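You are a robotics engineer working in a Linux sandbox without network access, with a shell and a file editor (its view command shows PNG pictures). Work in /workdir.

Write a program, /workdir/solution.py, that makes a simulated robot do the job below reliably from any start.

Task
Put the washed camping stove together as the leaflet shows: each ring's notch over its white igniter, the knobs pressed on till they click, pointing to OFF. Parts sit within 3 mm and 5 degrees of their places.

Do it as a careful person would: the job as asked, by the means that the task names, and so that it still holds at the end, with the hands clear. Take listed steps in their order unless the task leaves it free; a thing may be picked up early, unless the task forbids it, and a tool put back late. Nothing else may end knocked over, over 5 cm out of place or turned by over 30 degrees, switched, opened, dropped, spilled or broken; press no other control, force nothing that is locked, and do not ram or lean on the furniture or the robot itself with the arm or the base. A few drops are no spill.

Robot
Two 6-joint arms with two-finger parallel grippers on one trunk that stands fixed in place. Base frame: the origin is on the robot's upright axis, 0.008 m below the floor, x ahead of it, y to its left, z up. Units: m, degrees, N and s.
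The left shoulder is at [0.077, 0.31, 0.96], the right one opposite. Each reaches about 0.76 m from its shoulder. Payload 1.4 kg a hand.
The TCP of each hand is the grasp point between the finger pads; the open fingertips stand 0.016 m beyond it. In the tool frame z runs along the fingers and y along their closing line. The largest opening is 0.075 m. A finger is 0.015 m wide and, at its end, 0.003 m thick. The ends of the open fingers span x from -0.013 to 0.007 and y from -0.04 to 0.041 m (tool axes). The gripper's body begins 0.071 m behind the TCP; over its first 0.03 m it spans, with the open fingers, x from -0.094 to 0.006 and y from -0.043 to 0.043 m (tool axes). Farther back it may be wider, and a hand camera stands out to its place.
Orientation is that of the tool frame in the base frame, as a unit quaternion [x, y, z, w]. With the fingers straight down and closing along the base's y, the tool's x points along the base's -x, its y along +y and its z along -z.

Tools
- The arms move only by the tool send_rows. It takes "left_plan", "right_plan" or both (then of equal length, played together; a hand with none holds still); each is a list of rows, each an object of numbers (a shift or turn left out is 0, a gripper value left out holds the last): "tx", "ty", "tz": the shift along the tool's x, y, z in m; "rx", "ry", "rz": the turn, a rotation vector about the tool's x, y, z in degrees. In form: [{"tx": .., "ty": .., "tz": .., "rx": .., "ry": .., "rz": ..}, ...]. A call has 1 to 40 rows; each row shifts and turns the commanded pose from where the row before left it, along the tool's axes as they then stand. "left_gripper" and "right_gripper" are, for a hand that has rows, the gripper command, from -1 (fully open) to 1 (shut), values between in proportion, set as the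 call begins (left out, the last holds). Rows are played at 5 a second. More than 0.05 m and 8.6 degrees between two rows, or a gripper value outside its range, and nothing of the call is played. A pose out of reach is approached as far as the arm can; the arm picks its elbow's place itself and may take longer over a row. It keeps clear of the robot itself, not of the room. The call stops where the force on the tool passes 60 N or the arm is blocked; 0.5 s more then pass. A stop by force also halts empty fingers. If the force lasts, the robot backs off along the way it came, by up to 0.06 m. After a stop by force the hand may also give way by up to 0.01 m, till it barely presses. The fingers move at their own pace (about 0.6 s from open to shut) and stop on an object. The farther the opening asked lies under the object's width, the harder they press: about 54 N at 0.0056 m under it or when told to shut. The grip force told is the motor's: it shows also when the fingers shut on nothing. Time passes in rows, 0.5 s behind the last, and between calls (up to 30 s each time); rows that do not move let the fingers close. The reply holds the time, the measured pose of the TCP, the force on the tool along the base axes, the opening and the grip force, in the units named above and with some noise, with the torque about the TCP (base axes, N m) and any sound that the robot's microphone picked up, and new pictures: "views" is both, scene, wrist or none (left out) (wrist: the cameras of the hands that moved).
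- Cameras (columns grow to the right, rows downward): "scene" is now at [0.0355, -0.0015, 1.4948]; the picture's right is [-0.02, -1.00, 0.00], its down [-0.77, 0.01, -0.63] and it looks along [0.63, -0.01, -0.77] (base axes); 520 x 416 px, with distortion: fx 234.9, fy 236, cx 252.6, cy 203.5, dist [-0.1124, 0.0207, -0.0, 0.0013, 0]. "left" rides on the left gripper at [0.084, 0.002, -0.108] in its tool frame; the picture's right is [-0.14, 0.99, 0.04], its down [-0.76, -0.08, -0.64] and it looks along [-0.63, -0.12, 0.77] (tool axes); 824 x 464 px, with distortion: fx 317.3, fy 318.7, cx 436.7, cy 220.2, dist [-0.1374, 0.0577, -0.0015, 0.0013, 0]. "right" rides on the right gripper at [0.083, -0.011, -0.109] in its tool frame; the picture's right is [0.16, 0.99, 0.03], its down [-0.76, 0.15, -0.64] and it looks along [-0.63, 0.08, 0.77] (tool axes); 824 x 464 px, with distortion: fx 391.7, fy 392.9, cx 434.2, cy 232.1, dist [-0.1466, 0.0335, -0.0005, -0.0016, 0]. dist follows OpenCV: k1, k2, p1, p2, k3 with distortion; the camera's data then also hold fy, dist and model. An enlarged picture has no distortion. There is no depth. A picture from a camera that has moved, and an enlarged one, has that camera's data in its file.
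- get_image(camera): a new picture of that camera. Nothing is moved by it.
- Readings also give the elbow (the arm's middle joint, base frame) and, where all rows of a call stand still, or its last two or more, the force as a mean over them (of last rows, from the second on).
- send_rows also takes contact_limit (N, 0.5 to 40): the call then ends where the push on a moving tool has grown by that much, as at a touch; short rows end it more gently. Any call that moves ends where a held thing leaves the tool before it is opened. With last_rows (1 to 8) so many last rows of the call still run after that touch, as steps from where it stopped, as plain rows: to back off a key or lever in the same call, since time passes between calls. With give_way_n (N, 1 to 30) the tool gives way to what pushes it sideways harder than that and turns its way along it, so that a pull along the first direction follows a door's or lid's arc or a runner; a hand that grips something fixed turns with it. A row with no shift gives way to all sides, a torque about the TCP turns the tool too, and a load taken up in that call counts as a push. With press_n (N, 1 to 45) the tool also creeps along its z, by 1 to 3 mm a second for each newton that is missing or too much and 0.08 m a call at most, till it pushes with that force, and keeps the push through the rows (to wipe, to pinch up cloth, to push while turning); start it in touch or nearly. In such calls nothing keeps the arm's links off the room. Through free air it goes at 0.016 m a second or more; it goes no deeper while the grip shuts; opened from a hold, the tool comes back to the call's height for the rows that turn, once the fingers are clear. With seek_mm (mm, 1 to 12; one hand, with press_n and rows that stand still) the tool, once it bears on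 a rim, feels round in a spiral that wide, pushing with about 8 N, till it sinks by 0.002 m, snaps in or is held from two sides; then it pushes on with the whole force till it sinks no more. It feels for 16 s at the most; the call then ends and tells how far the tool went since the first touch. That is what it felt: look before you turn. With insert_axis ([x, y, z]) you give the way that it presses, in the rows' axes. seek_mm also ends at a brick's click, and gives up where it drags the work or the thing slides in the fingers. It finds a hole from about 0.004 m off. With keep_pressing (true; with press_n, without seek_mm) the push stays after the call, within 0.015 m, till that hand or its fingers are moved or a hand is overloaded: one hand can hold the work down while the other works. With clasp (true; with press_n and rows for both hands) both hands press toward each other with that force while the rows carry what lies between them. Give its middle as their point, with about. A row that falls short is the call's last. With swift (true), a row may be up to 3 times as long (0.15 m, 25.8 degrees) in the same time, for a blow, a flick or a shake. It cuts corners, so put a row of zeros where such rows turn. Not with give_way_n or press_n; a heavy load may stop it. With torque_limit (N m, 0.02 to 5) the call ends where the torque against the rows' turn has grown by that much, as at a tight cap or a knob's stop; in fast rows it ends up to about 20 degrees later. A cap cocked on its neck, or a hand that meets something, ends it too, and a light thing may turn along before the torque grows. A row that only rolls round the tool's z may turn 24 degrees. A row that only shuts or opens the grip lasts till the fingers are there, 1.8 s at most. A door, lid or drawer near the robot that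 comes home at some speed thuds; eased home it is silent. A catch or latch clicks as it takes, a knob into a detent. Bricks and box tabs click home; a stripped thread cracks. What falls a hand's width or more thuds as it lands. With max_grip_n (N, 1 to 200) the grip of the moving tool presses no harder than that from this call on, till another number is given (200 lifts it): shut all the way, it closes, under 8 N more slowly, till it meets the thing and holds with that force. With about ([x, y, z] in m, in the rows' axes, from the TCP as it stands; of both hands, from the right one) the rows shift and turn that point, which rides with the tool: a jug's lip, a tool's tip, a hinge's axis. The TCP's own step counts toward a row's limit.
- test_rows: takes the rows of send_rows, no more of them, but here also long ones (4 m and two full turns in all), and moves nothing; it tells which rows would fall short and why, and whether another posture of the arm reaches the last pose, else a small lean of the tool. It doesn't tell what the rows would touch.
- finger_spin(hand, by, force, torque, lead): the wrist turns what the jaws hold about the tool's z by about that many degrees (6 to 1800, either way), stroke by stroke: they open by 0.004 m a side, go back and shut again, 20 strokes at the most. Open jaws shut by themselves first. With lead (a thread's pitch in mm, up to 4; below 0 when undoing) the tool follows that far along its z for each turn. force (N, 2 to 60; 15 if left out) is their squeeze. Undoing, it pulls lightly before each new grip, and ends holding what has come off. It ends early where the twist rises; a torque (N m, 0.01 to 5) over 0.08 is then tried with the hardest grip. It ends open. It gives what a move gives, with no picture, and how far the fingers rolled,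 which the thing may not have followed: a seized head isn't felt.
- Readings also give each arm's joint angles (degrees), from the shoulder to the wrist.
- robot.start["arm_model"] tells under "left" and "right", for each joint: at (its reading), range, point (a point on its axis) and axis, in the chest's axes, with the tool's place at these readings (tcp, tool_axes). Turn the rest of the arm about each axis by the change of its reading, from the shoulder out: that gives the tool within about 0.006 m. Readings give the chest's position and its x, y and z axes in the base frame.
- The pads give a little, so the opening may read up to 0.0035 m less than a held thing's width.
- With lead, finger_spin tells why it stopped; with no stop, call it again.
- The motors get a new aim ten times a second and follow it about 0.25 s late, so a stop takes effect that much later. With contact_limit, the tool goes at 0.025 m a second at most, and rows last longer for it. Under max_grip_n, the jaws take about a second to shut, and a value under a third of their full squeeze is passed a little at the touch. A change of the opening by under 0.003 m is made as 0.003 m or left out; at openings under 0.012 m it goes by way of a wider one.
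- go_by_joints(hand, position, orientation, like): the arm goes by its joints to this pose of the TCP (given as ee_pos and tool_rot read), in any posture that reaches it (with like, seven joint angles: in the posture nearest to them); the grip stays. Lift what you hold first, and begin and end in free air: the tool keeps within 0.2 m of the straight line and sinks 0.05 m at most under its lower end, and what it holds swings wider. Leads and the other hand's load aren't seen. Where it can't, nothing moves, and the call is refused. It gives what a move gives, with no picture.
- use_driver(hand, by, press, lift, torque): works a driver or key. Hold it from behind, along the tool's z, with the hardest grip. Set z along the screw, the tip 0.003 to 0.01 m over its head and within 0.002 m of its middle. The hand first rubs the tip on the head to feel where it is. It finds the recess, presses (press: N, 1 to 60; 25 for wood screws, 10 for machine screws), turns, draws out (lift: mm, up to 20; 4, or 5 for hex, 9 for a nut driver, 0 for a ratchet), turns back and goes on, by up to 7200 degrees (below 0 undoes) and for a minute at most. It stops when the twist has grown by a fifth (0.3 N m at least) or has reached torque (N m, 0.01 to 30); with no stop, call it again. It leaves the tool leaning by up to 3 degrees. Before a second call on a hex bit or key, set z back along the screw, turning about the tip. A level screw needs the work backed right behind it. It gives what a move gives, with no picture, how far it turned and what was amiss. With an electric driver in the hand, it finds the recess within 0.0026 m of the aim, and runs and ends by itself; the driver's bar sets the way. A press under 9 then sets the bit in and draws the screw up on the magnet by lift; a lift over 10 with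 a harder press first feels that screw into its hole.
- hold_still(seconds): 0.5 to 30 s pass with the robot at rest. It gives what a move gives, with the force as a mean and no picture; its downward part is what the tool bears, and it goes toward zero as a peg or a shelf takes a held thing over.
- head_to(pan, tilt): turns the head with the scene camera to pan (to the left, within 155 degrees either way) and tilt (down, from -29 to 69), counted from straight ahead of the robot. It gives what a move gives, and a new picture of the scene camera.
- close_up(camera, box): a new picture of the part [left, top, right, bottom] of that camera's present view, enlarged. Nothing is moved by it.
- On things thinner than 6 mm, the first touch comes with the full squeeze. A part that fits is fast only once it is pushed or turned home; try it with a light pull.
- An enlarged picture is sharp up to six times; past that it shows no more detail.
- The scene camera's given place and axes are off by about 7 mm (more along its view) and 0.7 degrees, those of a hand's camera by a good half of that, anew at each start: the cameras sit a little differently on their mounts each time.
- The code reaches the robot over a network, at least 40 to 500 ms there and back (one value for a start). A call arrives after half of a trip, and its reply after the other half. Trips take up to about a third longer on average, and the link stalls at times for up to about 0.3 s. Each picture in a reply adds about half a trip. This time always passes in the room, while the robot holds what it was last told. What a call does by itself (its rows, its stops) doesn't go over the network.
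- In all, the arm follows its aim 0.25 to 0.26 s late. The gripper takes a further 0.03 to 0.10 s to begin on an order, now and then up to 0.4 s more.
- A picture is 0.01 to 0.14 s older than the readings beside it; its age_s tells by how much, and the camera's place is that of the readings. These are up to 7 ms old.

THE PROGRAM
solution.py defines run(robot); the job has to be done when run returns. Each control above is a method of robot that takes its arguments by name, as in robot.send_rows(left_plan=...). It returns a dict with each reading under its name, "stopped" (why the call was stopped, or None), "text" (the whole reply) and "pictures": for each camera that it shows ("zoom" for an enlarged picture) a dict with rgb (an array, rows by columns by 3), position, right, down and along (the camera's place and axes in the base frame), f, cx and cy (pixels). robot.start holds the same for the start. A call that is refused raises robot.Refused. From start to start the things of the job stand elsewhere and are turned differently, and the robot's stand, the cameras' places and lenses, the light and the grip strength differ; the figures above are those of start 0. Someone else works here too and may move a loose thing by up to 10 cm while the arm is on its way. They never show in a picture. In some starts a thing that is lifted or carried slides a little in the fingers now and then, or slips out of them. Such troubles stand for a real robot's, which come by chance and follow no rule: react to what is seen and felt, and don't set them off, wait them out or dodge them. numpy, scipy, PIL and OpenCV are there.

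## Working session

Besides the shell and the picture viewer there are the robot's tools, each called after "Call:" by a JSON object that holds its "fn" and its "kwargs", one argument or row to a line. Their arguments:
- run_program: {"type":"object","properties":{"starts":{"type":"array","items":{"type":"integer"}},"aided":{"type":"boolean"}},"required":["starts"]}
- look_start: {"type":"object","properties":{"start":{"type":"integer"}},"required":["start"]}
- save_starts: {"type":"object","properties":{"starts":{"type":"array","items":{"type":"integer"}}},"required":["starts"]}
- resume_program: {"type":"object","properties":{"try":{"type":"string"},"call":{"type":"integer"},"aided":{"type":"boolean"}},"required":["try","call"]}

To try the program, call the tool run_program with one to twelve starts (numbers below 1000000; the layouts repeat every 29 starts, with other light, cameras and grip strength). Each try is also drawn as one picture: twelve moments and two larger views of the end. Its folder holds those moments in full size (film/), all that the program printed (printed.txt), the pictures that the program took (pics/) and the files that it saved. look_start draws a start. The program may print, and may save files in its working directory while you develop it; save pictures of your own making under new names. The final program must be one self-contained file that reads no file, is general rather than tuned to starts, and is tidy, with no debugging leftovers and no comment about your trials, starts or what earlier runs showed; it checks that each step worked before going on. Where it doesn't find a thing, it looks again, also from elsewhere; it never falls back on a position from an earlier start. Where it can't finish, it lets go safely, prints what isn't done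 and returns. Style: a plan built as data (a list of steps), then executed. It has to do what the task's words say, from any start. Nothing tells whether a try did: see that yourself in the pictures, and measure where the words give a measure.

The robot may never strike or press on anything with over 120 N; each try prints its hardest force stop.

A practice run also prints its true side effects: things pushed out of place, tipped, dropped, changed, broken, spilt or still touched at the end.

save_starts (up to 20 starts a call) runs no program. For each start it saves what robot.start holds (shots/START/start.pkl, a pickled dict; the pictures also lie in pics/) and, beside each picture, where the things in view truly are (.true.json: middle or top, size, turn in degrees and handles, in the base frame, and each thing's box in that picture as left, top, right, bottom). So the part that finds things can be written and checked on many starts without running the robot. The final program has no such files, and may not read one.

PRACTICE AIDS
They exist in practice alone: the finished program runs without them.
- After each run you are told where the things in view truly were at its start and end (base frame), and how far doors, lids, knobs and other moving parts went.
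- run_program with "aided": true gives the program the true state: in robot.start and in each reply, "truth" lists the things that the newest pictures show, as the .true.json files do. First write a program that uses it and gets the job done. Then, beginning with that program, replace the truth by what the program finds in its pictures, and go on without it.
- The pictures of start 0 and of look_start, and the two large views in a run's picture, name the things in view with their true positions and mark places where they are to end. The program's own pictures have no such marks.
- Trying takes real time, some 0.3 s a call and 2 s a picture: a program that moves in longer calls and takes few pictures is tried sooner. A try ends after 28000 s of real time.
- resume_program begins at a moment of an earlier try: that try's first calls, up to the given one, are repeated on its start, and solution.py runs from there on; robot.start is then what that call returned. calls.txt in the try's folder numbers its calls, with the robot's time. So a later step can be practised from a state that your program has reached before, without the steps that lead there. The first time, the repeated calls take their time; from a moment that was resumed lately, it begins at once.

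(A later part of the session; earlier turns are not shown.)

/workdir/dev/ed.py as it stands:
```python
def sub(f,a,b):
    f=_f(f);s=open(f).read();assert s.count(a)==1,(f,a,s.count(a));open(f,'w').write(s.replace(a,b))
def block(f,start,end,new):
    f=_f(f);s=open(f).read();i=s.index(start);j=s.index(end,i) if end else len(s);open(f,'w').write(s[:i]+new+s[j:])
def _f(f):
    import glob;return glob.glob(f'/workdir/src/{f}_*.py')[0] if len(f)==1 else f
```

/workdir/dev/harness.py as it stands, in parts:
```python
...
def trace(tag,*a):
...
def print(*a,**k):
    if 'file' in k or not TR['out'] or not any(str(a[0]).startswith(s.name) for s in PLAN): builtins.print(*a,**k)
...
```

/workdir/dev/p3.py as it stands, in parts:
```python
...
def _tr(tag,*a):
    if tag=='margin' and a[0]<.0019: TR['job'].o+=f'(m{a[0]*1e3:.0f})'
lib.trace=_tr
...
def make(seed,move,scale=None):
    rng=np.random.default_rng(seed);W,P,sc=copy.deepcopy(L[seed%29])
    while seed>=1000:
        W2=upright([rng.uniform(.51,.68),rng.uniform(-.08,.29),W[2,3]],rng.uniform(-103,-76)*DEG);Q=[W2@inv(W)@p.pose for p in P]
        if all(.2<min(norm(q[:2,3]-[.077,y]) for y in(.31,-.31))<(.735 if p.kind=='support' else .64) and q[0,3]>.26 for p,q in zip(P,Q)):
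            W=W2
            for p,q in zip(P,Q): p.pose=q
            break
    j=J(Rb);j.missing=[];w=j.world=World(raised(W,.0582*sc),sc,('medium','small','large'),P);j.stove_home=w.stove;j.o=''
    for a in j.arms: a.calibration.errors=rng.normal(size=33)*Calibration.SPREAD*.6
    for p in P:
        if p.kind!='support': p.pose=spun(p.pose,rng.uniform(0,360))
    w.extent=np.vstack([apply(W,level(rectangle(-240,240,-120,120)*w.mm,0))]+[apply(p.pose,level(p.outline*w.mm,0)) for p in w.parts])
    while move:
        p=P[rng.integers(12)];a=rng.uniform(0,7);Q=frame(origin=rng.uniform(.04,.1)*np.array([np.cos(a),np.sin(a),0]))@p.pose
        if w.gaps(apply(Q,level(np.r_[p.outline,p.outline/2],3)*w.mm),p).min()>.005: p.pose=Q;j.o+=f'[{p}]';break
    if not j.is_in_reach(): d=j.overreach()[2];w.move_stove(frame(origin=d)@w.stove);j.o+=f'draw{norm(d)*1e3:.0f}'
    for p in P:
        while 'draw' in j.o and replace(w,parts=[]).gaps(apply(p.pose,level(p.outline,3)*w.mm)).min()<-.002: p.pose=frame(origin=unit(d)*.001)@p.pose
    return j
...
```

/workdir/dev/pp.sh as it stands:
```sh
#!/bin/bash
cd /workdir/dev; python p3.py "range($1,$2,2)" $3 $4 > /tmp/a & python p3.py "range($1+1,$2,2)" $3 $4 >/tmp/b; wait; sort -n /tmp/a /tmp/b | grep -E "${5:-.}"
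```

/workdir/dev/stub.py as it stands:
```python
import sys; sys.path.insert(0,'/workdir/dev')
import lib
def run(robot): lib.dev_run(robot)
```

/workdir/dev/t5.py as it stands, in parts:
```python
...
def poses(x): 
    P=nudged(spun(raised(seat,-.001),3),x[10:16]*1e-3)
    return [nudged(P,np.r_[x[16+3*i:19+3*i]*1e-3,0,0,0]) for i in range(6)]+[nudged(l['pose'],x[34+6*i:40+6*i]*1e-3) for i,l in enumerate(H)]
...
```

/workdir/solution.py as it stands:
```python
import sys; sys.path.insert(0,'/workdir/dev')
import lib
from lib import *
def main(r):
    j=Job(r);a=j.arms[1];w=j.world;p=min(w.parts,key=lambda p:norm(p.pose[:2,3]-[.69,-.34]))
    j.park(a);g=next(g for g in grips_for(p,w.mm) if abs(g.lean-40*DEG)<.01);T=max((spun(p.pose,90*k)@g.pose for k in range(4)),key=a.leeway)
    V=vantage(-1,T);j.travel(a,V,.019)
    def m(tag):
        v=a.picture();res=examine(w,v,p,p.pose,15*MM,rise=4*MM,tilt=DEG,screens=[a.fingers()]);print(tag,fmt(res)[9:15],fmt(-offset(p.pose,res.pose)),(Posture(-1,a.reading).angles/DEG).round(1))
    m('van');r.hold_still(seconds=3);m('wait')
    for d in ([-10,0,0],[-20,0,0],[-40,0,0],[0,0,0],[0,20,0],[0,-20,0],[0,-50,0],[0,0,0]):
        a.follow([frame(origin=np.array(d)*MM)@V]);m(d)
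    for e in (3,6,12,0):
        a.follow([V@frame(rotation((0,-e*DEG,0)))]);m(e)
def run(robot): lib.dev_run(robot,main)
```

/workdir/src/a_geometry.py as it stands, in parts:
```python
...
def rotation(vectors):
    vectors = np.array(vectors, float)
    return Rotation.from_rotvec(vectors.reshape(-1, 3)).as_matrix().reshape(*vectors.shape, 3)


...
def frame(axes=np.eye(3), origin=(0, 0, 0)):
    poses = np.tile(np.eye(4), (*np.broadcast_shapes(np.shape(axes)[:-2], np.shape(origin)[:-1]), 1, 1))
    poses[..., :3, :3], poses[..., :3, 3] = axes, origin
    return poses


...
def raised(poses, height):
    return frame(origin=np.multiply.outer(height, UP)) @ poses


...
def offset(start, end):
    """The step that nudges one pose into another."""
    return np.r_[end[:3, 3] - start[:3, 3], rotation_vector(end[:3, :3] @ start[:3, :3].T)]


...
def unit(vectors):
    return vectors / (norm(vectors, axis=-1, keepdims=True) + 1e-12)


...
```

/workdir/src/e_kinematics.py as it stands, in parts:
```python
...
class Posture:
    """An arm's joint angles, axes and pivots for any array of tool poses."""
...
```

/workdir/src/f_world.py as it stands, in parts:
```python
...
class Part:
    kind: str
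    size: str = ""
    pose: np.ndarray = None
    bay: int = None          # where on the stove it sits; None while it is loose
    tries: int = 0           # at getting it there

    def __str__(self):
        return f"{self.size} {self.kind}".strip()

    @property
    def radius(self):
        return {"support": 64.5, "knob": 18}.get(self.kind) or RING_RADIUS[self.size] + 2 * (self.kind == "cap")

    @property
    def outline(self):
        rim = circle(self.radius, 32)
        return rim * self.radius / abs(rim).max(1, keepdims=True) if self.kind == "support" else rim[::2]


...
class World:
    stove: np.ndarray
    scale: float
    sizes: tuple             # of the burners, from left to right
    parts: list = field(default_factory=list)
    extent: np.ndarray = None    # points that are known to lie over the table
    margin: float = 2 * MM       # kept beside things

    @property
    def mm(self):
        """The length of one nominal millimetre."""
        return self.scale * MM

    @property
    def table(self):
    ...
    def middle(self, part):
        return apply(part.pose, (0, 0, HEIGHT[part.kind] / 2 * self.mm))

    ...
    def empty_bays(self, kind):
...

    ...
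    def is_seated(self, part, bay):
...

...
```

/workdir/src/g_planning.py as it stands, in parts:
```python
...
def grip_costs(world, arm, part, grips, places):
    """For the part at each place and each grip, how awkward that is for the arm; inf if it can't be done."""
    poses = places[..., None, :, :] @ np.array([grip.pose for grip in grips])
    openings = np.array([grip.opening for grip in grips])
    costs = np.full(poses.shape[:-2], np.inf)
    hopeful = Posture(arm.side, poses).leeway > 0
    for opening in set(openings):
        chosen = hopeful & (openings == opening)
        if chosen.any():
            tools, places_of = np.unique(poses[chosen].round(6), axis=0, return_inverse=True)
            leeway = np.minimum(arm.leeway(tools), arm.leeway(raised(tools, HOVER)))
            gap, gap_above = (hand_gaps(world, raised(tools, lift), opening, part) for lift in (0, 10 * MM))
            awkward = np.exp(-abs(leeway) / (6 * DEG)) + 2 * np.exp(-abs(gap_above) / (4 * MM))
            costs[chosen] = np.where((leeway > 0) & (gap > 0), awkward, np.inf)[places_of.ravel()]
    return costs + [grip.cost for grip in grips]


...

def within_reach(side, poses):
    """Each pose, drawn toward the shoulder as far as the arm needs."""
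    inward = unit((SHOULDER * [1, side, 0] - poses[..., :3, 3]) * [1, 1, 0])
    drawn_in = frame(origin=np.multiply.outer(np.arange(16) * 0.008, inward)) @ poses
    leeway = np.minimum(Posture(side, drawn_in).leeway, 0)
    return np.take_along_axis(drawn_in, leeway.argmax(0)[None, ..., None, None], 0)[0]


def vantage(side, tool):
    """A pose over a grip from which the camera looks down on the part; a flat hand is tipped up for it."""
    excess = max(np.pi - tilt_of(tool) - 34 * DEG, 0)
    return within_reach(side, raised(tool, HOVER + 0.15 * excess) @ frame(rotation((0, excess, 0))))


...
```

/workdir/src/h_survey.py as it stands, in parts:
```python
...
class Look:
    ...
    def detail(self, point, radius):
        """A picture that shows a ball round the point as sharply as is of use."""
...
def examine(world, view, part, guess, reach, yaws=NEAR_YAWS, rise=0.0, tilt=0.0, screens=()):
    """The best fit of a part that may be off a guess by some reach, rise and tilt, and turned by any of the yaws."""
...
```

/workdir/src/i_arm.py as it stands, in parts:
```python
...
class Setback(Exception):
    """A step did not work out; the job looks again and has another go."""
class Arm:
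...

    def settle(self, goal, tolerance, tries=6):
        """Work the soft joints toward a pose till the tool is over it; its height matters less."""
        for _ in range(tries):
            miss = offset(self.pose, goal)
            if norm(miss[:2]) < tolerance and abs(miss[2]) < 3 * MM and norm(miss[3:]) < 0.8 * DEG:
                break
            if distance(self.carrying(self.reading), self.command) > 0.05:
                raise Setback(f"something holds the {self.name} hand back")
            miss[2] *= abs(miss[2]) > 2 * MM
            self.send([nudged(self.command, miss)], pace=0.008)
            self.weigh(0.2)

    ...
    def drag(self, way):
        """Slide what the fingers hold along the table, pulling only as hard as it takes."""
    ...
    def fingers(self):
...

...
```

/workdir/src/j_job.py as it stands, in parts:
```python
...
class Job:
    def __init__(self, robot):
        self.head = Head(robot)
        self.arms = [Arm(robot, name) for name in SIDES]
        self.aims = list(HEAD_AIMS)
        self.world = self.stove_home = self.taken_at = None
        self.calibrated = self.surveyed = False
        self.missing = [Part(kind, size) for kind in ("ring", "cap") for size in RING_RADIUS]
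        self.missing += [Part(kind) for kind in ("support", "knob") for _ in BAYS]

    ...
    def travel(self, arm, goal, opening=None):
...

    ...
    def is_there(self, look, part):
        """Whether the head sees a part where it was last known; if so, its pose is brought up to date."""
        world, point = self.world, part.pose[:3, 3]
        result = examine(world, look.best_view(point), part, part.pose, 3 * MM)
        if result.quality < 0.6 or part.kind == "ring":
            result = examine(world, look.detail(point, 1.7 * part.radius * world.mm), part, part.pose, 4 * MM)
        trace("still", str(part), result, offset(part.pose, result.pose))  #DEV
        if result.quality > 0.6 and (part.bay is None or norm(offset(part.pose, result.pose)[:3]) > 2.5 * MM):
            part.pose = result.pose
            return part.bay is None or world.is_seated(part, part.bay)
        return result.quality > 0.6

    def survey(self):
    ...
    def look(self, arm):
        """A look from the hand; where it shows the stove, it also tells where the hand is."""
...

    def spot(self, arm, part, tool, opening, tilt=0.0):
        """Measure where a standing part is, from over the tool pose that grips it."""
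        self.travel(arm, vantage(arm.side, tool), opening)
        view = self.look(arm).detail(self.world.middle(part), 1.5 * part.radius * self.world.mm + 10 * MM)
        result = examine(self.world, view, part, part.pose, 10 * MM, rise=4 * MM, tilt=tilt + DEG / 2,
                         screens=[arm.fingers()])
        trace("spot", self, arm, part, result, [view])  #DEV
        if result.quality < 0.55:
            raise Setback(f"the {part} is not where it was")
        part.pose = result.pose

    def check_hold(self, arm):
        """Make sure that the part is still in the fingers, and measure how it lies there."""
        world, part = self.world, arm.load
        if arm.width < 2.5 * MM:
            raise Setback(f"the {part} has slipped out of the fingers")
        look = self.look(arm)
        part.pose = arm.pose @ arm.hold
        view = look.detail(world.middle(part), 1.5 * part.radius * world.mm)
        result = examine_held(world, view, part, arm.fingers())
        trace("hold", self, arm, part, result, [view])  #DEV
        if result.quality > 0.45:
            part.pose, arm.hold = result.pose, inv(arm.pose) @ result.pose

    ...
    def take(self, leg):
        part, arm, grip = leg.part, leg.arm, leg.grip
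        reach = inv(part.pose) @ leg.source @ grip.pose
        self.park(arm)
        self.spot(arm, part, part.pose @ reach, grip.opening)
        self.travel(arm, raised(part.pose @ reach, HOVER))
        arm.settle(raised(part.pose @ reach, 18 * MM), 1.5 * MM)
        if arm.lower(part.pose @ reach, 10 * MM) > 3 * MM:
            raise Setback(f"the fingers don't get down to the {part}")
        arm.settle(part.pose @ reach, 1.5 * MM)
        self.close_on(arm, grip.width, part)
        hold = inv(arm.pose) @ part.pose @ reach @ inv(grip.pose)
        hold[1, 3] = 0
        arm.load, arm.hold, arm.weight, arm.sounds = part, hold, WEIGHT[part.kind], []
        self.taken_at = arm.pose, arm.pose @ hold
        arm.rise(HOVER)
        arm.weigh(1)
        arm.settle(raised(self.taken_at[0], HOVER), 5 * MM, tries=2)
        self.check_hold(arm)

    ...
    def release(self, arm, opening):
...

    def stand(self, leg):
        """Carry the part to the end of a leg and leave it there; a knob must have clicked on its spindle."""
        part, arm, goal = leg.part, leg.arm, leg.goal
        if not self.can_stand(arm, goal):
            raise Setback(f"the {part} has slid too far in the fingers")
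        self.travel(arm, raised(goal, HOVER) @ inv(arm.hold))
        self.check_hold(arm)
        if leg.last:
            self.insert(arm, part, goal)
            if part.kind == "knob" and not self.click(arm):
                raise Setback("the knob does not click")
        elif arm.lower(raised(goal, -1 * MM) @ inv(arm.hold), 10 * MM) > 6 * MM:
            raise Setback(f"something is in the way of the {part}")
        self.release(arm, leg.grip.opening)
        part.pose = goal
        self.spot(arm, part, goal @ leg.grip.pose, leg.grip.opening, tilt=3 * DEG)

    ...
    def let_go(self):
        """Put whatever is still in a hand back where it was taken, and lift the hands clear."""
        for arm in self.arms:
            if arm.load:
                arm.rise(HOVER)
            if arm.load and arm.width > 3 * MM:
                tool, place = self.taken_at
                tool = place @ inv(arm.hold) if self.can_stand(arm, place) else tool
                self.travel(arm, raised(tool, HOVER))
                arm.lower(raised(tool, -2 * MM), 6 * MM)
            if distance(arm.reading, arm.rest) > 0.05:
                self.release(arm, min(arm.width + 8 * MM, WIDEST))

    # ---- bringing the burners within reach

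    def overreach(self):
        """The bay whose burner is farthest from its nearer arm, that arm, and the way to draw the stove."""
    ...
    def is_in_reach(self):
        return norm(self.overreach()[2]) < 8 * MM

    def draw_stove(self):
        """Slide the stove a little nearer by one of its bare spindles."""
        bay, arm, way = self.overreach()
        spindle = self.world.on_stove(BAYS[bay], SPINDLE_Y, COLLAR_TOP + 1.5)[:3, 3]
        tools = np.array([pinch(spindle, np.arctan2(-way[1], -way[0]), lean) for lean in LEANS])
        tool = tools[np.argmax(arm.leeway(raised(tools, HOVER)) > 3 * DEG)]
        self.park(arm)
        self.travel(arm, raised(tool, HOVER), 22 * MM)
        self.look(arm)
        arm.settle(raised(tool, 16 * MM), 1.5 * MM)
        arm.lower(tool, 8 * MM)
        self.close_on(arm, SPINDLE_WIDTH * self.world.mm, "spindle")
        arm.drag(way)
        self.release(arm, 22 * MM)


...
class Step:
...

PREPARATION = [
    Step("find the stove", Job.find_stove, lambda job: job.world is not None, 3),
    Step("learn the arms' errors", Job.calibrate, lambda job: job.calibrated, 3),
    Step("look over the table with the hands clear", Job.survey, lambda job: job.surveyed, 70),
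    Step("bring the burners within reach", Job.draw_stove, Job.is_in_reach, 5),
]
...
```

```bash
cd /workdir/dev && cp stub.py ../solution.py && python - <<'E'
from ed import *
sub('f','margin: float = 2 * MM ','margin: float = 3 * MM ')
sub('g','awkward = np.exp(-abs(leeway) / (6 * DEG)) + 2 * np.exp(-abs(gap_above) / (4 * MM))','awkward = 2 * np.exp(-abs(leeway) / (10 * DEG)) + 7 * np.exp(-abs(gap_above) / (3 * MM))')
block('g','def within_reach','    return np.take_along_axis(drawn_in','''def within_reach(side, poses, bend=JOINT_LIMITS[0, 2] + 5 * DEG):
    """Each pose, drawn toward the shoulder till the arm gets there with its elbow bent so far."""
    inward = unit((SHOULDER * [1, side, 0] - poses[..., :3, 3]) * [1, 1, 0])
    drawn_in = frame(origin=np.multiply.outer(np.arange(18) * 0.008, inward)) @ poses
    postures = Posture(side, drawn_in)
    leeway = np.minimum(postures.leeway, postures.angles[..., 2] - bend).clip(max=0)
''')
sub('g','@ frame(rotation((0, excess, 0))))','@ frame(rotation((0, excess, 0))), 56 * DEG)')
sub('i','''self.command) > 0.05:''','''self.command) > 0.04:''')
sub('i','''            miss[2] *= abs(miss[2]) > 2 * MM
''','''            miss[2] = max(miss[2], -8 * MM) * (abs(miss[2]) > 2 * MM)
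''')
sub('i','def settle(self, goal, tolerance, tries=6)','def settle(self, goal, tolerance, tries=8)')
block('j','    def spot(','    def check_hold','''    def spot(self, arm, part, least=0.55, tilt=0.0):
        """Measure with the hand's camera where a standing part is; a fit under the least quality means it is gone."""
        view = self.look(arm).detail(self.world.middle(part), 1.5 * part.radius * self.world.mm + 10 * MM)
        result = examine(self.world, view, part, part.pose, 10 * MM, rise=4 * MM, tilt=tilt + DEG / 2,
                         screens=[arm.fingers()])
        trace("spot", self, arm, part, result, [view])  #DEV
        if result.quality < least:
            raise Setback(f"the {part} is not where it was")
        return result

''')
sub('j','''        self.spot(arm, part, part.pose @ reach, grip.opening)
        self.travel(arm, raised(part.pose @ reach, HOVER))
''','''        self.travel(arm, vantage(arm.side, part.pose @ reach), grip.opening)
        part.pose = self.spot(arm, part).pose
        self.travel(arm, raised(part.pose @ reach, 24 * MM))
        closer = self.spot(arm, part, least=0.2)
        if closer.share > 0.8:
            part.pose = closer.pose
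''')
sub('j','''        self.spot(arm, part, goal @ leg.grip.pose, leg.grip.opening, tilt=3 * DEG)''','''        self.travel(arm, vantage(arm.side, goal @ leg.grip.pose))
        part.pose = self.spot(arm, part, tilt=3 * DEG).pose''')
sub('j','''        if result.quality > 0.6 and (part.bay is None or norm(offset(part.pose, result.pose)[:3]) > 2.5 * MM):
            part.pose = result.pose
            return part.bay is None or world.is_seated(part, part.bay)
        return result.quality > 0.6
''','''        if part.bay is None:
            part.pose = result.pose
            return result.quality > CONVINCING
        # A fitted part is half hidden by the others, so it takes clear evidence to doubt it.
        if result.quality > 0.75 and norm(offset(part.pose, result.pose)[:3]) > 3 * MM:
            return world.is_seated(replace(part, pose=result.pose), part.bay)
        return result.quality > 0.35 or result.count < 12 and result.share > 0.3
''')
sub('j','if result.quality < 0.6 or part.kind == "ring":','if result.quality < 0.75 or part.kind == "ring":')
sub('j','''        return norm(self.overreach()[2]) < 8 * MM''','''        return norm(self.overreach()[2]) < 8 * MM or not self.world.empty_bays("support")''')
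sub('j','''        arm.drag(way)
''','''        arm.drag(way + 14 * MM * unit(way))
        arm.drag(-12 * MM * unit(way))    # back off any part that it has pushed along, to leave room for the fingers
''')
sub('j','''    tries: int

''','''    tries: int
    optional: bool = False

''')
sub('j','Job.is_in_reach, 5)','Job.is_in_reach, 3, optional=True)')
block('j','def run(robot)',None,'''def attempt(step, job):
    try:
        step.act(job)
    except (Setback, job.head.robot.Refused) as setback:
        trace("SETBACK", setback)  #DEV
        print(f"{step.name}: {setback}")
        job.upset = True


def run(robot):
    """Always take the first step of the plan that is not done; after any move, that is a new look."""
    job, taken = Job(robot), []

    def is_due(step):
        return not step.is_done(job) and not (step.optional and taken.count(step) >= step.tries)

    while step := next(filter(is_due, PLAN), None):
        if taken.count(step) >= step.tries:
            print("Not done:", "; ".join(step.name for step in ASSEMBLY if not (job.world and step.is_done(job))))
            return
        taken.append(step)
        attempt(step, job)
    print("The stove is put together.")
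''')
sub('j','''PREPARATION = [
''','''PREPARATION = [
    Step("let go after a setback", Job.let_go, lambda job: not job.upset, 80),
''')
sub('j','self.calibrated = self.surveyed = False','self.calibrated = self.surveyed = self.upset = False')
sub('j','''                self.release(arm, min(arm.width + 8 * MM, WIDEST))
''','''                self.release(arm, min(arm.width + 8 * MM, WIDEST))
        self.upset = self.surveyed = False
''')
sub('p3.py','a[0]<.0019','a[0]<.0029')
sub('p3.py',".min()<-.002:",".min()<.003:")
E
./pp.sh 0 29 0 0 '[!*(~]|6[05]'; timeout 400 python p3.py "range(58,100)" 1 > /tmp/a & timeout 400 python p3.py "range(100,145)" 1 > /tmp/b; wait; cat /tmp/a /tmp/b | wc -l; sort -n /tmp/a /tmp/b | grep -E '[!*(]' | cut -c1-150
```

```text
Still running in the background as job /tmp/bash_jobs.1000/0819238993ac (pid 6261).
```

```bash
cd /workdir; cat /tmp/bash_jobs.1000/0819238993ac/stdout | tail -40; cat /tmp/bash_jobs.1000/0819238993ac/rc; wc -l src/*; ls; cat dev/stub.py
```

```text
    6 src/_doc.txt
   95 src/a_geometry.py
   87 src/b_shape.py
  115 src/c_models.py
  247 src/d_vision.py
  105 src/e_kinematics.py
  135 src/f_world.py
  249 src/g_planning.py
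  199 src/h_survey.py
  164 src/i_arm.py
  417 src/j_job.py
 1819 total
dev
pics
runs
shots
solution.py
src
start0
v
import sys; sys.path.insert(0,'/workdir/dev')
import lib
def run(robot): lib.dev_run(robot)cat: /tmp/bash_jobs.1000/0819238993ac/rc: No such file or directory
```

```bash
cd /workdir; cat src/j_job.py
```

```text
# ---------------------------------------------------------------- the job

HEAD_AIMS = ((5, 56), (25, 52), (-20, 52), (0, 42), (0, 66))
USUAL_HEIGHT = 0.795     # of a stove's top on a table; only the first guess at its distance
ENTRY = {"ring": RING_SPIGOT, "cap": CAP_SPIGOT, "support": WELL_DEPTH, "knob": SPINDLE_TOP - COLLAR_TOP}
EASY_REACH = 0.675       # from a shoulder's axis to a burner
MOST_DRAWN = 0.040       # the stove stays this near to where it stood
KNOB_FORCES = (8, 14, 20, 25, 30, 34, 38, 42, 46)


class Job:
    def __init__(self, robot):
        self.head = Head(robot)
        self.arms = [Arm(robot, name) for name in SIDES]
        self.aims = list(HEAD_AIMS)
        self.world = self.stove_home = self.taken_at = None
        self.calibrated = self.surveyed = self.upset = False
        self.missing = [Part(kind, size) for kind in ("ring", "cap") for size in RING_RADIUS]
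        self.missing += [Part(kind) for kind in ("support", "knob") for _ in BAYS]

    # ---- moving about

    def park(self, busy=None):
        for arm in self.arms:
            if arm is not busy and distance(arm.reading, arm.rest) > 0.05:
                goal = arm.calibration.true_pose(arm.rest)
                if self.world:
                    self.travel(arm, goal)
                else:
                    arm.follow(sweep(arm.side, arm.pose, goal))

    def travel(self, arm, goal, opening=None):
        self.surveyed = False
        arm.follow(clear_path(self.world, arm, goal, opening or arm.width), opening)

    # ---- getting to know the place

    def find_stove(self):
        self.park()
        for aim in HEAD_AIMS:
            look = self.head.look(aim, USUAL_HEIGHT - STOVE_HEIGHT * MM)
            self.world = find_stove(look, USUAL_HEIGHT)
            if self.world:
                camera = look.whole.pose
                levelled = nudged(camera, np.r_[0, 0, 0, np.cross(self.world.stove[:3, 2], UP)])
                self.head.tilt_error, self.head.eye = inv(look.whole.told) @ levelled, look.whole.eye
                self.world.stove = levelled @ inv(camera) @ self.world.stove
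                self.aims.sort(key=lambda other: other != aim)
                return
        raise Setback("the stove is not in sight")

    def sight_stove(self, arm, view):
        """Where the stove shows in a hand camera's picture, searched as widely as the arm may be off."""
        world, centre = self.world, arm.pose[:3, 3]
        screens = [arm.fingers(), *world.screens()]

        def fit_from(start, reaches):
            return fit([view], world.shape(), world.stove, [0.02] * 3 + [0.1] * 3, np.array(reaches) * MM,
                       screens, frame(origin=centre), start)

        if view.eye[2] < world.stove[2, 3] + 35 * MM:
            return None
        best = fit_from(None, [4, 2, 1, 1])
        for turn, step in ((2, 2),) if self.calibrated else ((2, 2), (7.5, 2.5)):
            if best.share < 0.75:
                poses = turns(turn * DEG, step * DEG, centre) @ world.stove
                matches = match(view, world.shape(), poses, shifts(18 * MM, 3 * MM), 2 * MM, screens)
                fits = [fit_from(pose, [8, 6, 4, 4, 2, 2, 1, 1]) for _, pose in matches[:8]]
                best = max([result for result in fits if result.count > 70] + [best], key=lambda result: result.share)
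        trace("stove", arm, best, offset(arm.pose, world.stove @ inv(best.pose) @ arm.pose), [view], screens)  #DEV
        return best if best.share > 0.7 and best.count > 40 else None

    def calibrate(self):
        """Look at the stove with each hand from several sides, to learn the arms' errors and the stove's size."""
        world, sightings = self.world, []
        for arm in self.arms:
            mounted, count = False, 0
            self.park(arm)
            for pose in viewpoints(world, arm):
                self.travel(arm, pose, WIDEST)
                mounted = mounted or arm.find_fingers()
                result = mounted and self.sight_stove(arm, arm.picture())
                if result:
                    tool, noise = inv(result.pose) @ arm.pose, 2 * result.doubt
                    sightings.append((arm, arm.reading, arm.play, tool @ arm.mount, noise))
                    arm.calibration.learn(arm.reading, arm.play, world.stove @ tool, noise)
                    count += 1
            if count < 3:
                raise Setback(f"the {arm.name} hand's camera does not make out the stove")
        stove, scale, eye = world.stove, world.scale, self.head.eye

        def misfit(factor):
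            world.stove, world.scale = frame(stove[:3, :3], eye + (stove[:3, 3] - eye) * factor), scale * factor
            total = 0
            for arm in self.arms:
                arm.calibration = Calibration(arm.side)
            for arm, reading, play, camera, noise in sightings:
                arm.calibration.fade(0.3)
                seen = world.stove @ frame(camera[:3, :3], camera[:3, 3] * factor) @ inv(arm.mount)
                total += np.log(20 + arm.calibration.learn(reading, play, seen, noise))
            return total

        misfit(min(np.arange(0.93, 1.07, 0.001), key=misfit))
        self.calibrated, self.stove_home = True, world.stove
        trace("scale", self)  #DEV

    def is_there(self, look, part):
        """Whether the head sees a part where it was last known; if so, its pose is brought up to date."""
        world, point = self.world, part.pose[:3, 3]
        result = examine(world, look.best_view(point), part, part.pose, 3 * MM)
        if result.quality < 0.75 or part.kind == "ring":
            result = examine(world, look.detail(point, 1.7 * part.radius * world.mm), part, part.pose, 4 * MM)
        trace("still", str(part), result, offset(part.pose, result.pose))  #DEV
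        if part.bay is None:
            part.pose = result.pose
            return result.quality > CONVINCING
        # A fitted part is half hidden by the others, so it takes clear evidence to doubt it.
        if result.quality > 0.75 and norm(offset(part.pose, result.pose)[:3]) > 3 * MM:
            return world.is_seated(replace(part, pose=result.pose), part.bay)
        return result.quality > 0.35 or result.count < 12 and result.share > 0.3

    def survey(self):
        """Look over the table with the hands out of the way, and find anew whatever is not where it was."""
        world = self.world
        self.park()
        look = self.head.look(self.aims[0], world.table)
        if not follow_stove(look, world):
            raise Setback("the stove is not in sight")
        for part in sorted(world.parts, key=lambda part: -KINDS.index(part.kind)):
            if not world.is_covered(part) and not self.is_there(look, part):
                world.parts.remove(part)
                self.missing.append(part)
                part.bay = None
        if self.missing:
            find_parts(look, world, self.missing)
        if world.extent is None:
            corners = apply(world.stove, level(rectangle(-240, 240, -120, 120), 0) * world.mm)
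            world.extent = np.vstack([corners] + [apply(part.pose, level(part.outline, 0) * world.mm)
                                                  for part in world.parts])
        self.surveyed = True
        trace("survey", self)  #DEV

    def search(self, kind):
        """Look for missing parts from elsewhere: with the head turned, then with each hand."""
        def looks():
            for aim in self.aims[1:]:
                yield self.head.look(aim, self.world.table), ()
            for arm in self.arms:
                self.park(arm)
                for pose in lookouts(self.world, arm):
                    self.travel(arm, pose, WIDEST)
                    yield self.look(arm), [arm.fingers()]

        for look, screens in looks():
            find_parts(look, self.world, self.missing, screens)
            if not any(part.kind == kind for part in self.missing):
                return
        raise Setback("not in sight: " + ", ".join(map(str, self.missing)))

    # ---- looking with a hand

    def look(self, arm):
        """A look from the hand; where it shows the stove, it also tells where the hand is."""
        look = Look(arm)
        result = self.sight_stove(arm, look.whole)
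        if result:
            seen = self.world.stove @ inv(result.pose) @ arm.pose
            trace("surprise",  #DEV
            arm.calibration.learn(arm.reading, arm.play, seen, 2 * result.doubt)
            )  #DEV
            look.whole.pose = arm.pose @ arm.mount
        return look

    def spot(self, arm, part, least=0.55, tilt=0.0):
        """Measure with the hand's camera where a standing part is; a fit under the least quality means it is gone."""
        view = self.look(arm).detail(self.world.middle(part), 1.5 * part.radius * self.world.mm + 10 * MM)
        result = examine(self.world, view, part, part.pose, 10 * MM, rise=4 * MM, tilt=tilt + DEG / 2,
                         screens=[arm.fingers()])
        trace("spot", self, arm, part, result, [view])  #DEV
        if result.quality < least:
            raise Setback(f"the {part} is not where it was")
        return result

    def check_hold(self, arm):
        """Make sure that the part is still in the fingers, and measure how it lies there."""
        world, part = self.world, arm.load
        if arm.width < 2.5 * MM:
            raise Setback(f"the {part} has slipped out of the fingers")
        look = self.look(arm)
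        part.pose = arm.pose @ arm.hold
        view = look.detail(world.middle(part), 1.5 * part.radius * world.mm)
        result = examine_held(world, view, part, arm.fingers())
        trace("hold", self, arm, part, result, [view])  #DEV
        if result.quality > 0.45:
            part.pose, arm.hold = result.pose, inv(arm.pose) @ result.pose

    # ---- carrying

    def close_on(self, arm, width, thing):
        arm.set_fingers(0)
        trace("width", arm.width, width)  #DEV
        if not -4 * MM < arm.width - width < 1.5 * MM:
            raise Setback(f"the fingers have not closed squarely on the {thing}")

    def take(self, leg):
        part, arm, grip = leg.part, leg.arm, leg.grip
        reach = inv(part.pose) @ leg.source @ grip.pose
        self.park(arm)
        self.travel(arm, vantage(arm.side, part.pose @ reach), grip.opening)
        part.pose = self.spot(arm, part).pose
        self.travel(arm, raised(part.pose @ reach, 24 * MM))
        closer = self.spot(arm, part, least=0.2)
        if closer.share > 0.8:
            part.pose = closer.pose
        arm.settle(raised(part.pose @ reach, 18 * MM), 1.5 * MM)
        if arm.lower(part.pose @ reach, 10 * MM) > 3 * MM:
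            raise Setback(f"the fingers don't get down to the {part}")
        arm.settle(part.pose @ reach, 1.5 * MM)
        self.close_on(arm, grip.width, part)
        hold = inv(arm.pose) @ part.pose @ reach @ inv(grip.pose)
        hold[1, 3] = 0
        arm.load, arm.hold, arm.weight, arm.sounds = part, hold, WEIGHT[part.kind], []
        self.taken_at = arm.pose, arm.pose @ hold
        arm.rise(HOVER)
        arm.weigh(1)
        arm.settle(raised(self.taken_at[0], HOVER), 5 * MM, tries=2)
        self.check_hold(arm)

    def can_stand(self, arm, goal):
        """Whether the hand can bring its load to a pose, the way that it now lies in the fingers."""
        tool = goal @ inv(arm.hold)
        return arm.leeway(tool) > -2 * DEG and hand_gaps(self.world, tool, arm.width, arm.load) > -3 * MM

    def insert(self, arm, part, seat):
        entry = ENTRY[part.kind] * self.world.mm
        above = raised(seat, entry + 5 * MM)
        for _ in range(4):
            for _ in range(3):
                if not self.can_stand(arm, seat):
                    raise Setback(f"the {part} has slid too far in the fingers")
                arm.settle(above @ inv(arm.hold), 1 * MM)
                before = arm.pose @ arm.hold
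                self.check_hold(arm)
                if distance(before, part.pose) < 2 * MM:
                    break
            arm.settle(above @ inv(arm.hold), 0.8 * MM)
            if arm.lower(seat @ inv(arm.hold), 3 * MM) > entry / 3:
                arm.rub(seat @ inv(arm.hold))
                trace("seek", offset(seat, arm.pose @ arm.hold))  #DEV
                arm.lower(seat @ inv(arm.hold), 3 * MM)
            self.check_hold(arm)
            foot = apply(inv(seat) @ part.pose, level(part.outline, 0) * self.world.mm)
            trace("foot", foot[:, 2].max(), offset(seat, part.pose))  #DEV
            if foot[:, 2].max() < 0.7 * entry:
                return
            arm.follow([arm.pose, raised(above, 3 * MM) @ inv(arm.hold)], pace=0.01)
        raise Setback(f"the {part} does not go into its place")

    def click(self, arm):
        """Press the knob in the fingers down, harder and harder till it is heard to snap on."""
        for force in KNOB_FORCES:
            arm.press(force)
            trace("press", force, arm.force, arm.sounds)  #DEV
            if {"snap", "click"} & set(arm.sounds):
                arm.press(force / 3)
                return True
        return False

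    def release(self, arm, opening):
        arm.press(0)
        arm.set_fingers(opening)
        arm.load = None
        arm.rise(HOVER)

    def stand(self, leg):
        """Carry the part to the end of a leg and leave it there; a knob must have clicked on its spindle."""
        part, arm, goal = leg.part, leg.arm, leg.goal
        if not self.can_stand(arm, goal):
            raise Setback(f"the {part} has slid too far in the fingers")
        self.travel(arm, raised(goal, HOVER) @ inv(arm.hold))
        self.check_hold(arm)
        if leg.last:
            self.insert(arm, part, goal)
            if part.kind == "knob" and not self.click(arm):
                raise Setback("the knob does not click")
        elif arm.lower(raised(goal, -1 * MM) @ inv(arm.hold), 10 * MM) > 6 * MM:
            raise Setback(f"something is in the way of the {part}")
        self.release(arm, leg.grip.opening)
        part.pose = goal
        self.travel(arm, vantage(arm.side, goal @ leg.grip.pose))
        part.pose = self.spot(arm, part, tilt=3 * DEG).pose

    def fit_part(self, part):
        world, bay = self.world, self.world.bay_for(part)
        for _ in range(6):
            leg = plan_leg(world, self.arms, part, world.seat(part.kind, bay))
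            if leg is None:
                break
            trace("leg", str(leg.part), bay, leg)  #DEV
            part.tries += 1
            self.take(leg)
            self.stand(leg)
            if leg.last:  #DEV
                trace("seated", str(part), offset(leg.goal, part.pose), world.is_seated(part, bay))  #DEV
            if world.is_seated(part, bay):
                part.bay = bay
                return
            part.tries -= not leg.last
        part.tries += 1
        raise Setback(f"the {part} can't be brought to its place")

    def fit_all(self, kind):
        if any(part.kind == kind for part in self.missing):
            self.search(kind)
        for part in sorted(self.world.loose(kind), key=lambda part: (part.tries, part.pose[0, 3])):
            self.fit_part(part)

    def let_go(self):
        """Put whatever is still in a hand back where it was taken, and lift the hands clear."""
        for arm in self.arms:
            if arm.load:
                arm.rise(HOVER)
            if arm.load and arm.width > 3 * MM:
                tool, place = self.taken_at
                tool = place @ inv(arm.hold) if self.can_stand(arm, place) else tool
                self.travel(arm, raised(tool, HOVER))
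                arm.lower(raised(tool, -2 * MM), 6 * MM)
            if distance(arm.reading, arm.rest) > 0.05:
                self.release(arm, min(arm.width + 8 * MM, WIDEST))
        self.upset = self.surveyed = False

    # ---- bringing the burners within reach

    def overreach(self):
        """The bay whose burner is farthest from its nearer arm, that arm, and the way to draw the stove."""
        ways = np.array([[(SHOULDER * [1, arm.side, 0] - self.world.seat("ring", bay)[:3, 3]) * [1, 1, 0]
                          for arm in self.arms] for bay in range(len(BAYS))])
        bay = norm(ways, axis=2).min(1).argmax()
        nearer = norm(ways[bay], axis=1).argmin()
        allowed = MOST_DRAWN - norm(offset(self.stove_home, self.world.stove)[:3])
        length = min(norm(ways[bay, nearer]) - EASY_REACH, allowed)
        return bay, self.arms[nearer], unit(ways[bay, nearer]) * max(length, 0)

    def is_in_reach(self):
        return norm(self.overreach()[2]) < 8 * MM or not self.world.empty_bays("support")

    def draw_stove(self):
        """Slide the stove a little nearer by one of its bare spindles."""
        bay, arm, way = self.overreach()
        spindle = self.world.on_stove(BAYS[bay], SPINDLE_Y, COLLAR_TOP + 1.5)[:3, 3]
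        tools = np.array([pinch(spindle, np.arctan2(-way[1], -way[0]), lean) for lean in LEANS])
        tool = tools[np.argmax(arm.leeway(raised(tools, HOVER)) > 3 * DEG)]
        self.park(arm)
        self.travel(arm, raised(tool, HOVER), 22 * MM)
        self.look(arm)
        arm.settle(raised(tool, 16 * MM), 1.5 * MM)
        arm.lower(tool, 8 * MM)
        self.close_on(arm, SPINDLE_WIDTH * self.world.mm, "spindle")
        arm.drag(way + 14 * MM * unit(way))
        arm.drag(-12 * MM * unit(way))    # back off any part that it has pushed along, to leave room for the fingers
        self.release(arm, 22 * MM)


# ---------------------------------------------------------------- the plan

@dataclass(frozen=True)
class Step:
    name: str
    act: object
    is_done: object
    tries: int
    optional: bool = False


def fitting(name, kind):
    return Step(name, lambda job: job.fit_all(kind), lambda job: not job.world.empty_bays(kind), 14)


PREPARATION = [
    Step("let go after a setback", Job.let_go, lambda job: not job.upset, 80),
    Step("find the stove", Job.find_stove, lambda job: job.world is not None, 3),
    Step("learn the arms' errors", Job.calibrate, lambda job: job.calibrated, 3),
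    Step("look over the table with the hands clear", Job.survey, lambda job: job.surveyed, 70),
    Step("bring the burners within reach", Job.draw_stove, Job.is_in_reach, 3, optional=True),
]
ASSEMBLY = [
    fitting("seat the rings with their notches over the igniters", "ring"),
    fitting("put the caps on the rings", "cap"),
    fitting("set the pan supports into the wells", "support"),
    fitting("press the knobs on, pointing to OFF", "knob"),
]
PLAN = PREPARATION + ASSEMBLY


def attempt(step, job):
    try:
        step.act(job)
    except (Setback, job.head.robot.Refused) as setback:
        trace("SETBACK", setback)  #DEV
        print(f"{step.name}: {setback}")
        job.upset = True


def run(robot):
    """Always take the first step of the plan that is not done; after any move, that is a new look."""
    job, taken = Job(robot), []

    def is_due(step):
        return not step.is_done(job) and not (step.optional and taken.count(step) >= step.tries)

    while step := next(filter(is_due, PLAN), None):
        if taken.count(step) >= step.tries:
            print("Not done:", "; ".join(step.name for step in ASSEMBLY if not (job.world and step.is_done(job))))
            return
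        taken.append(step)
        attempt(step, job)
    print("The stove is put together.")
```

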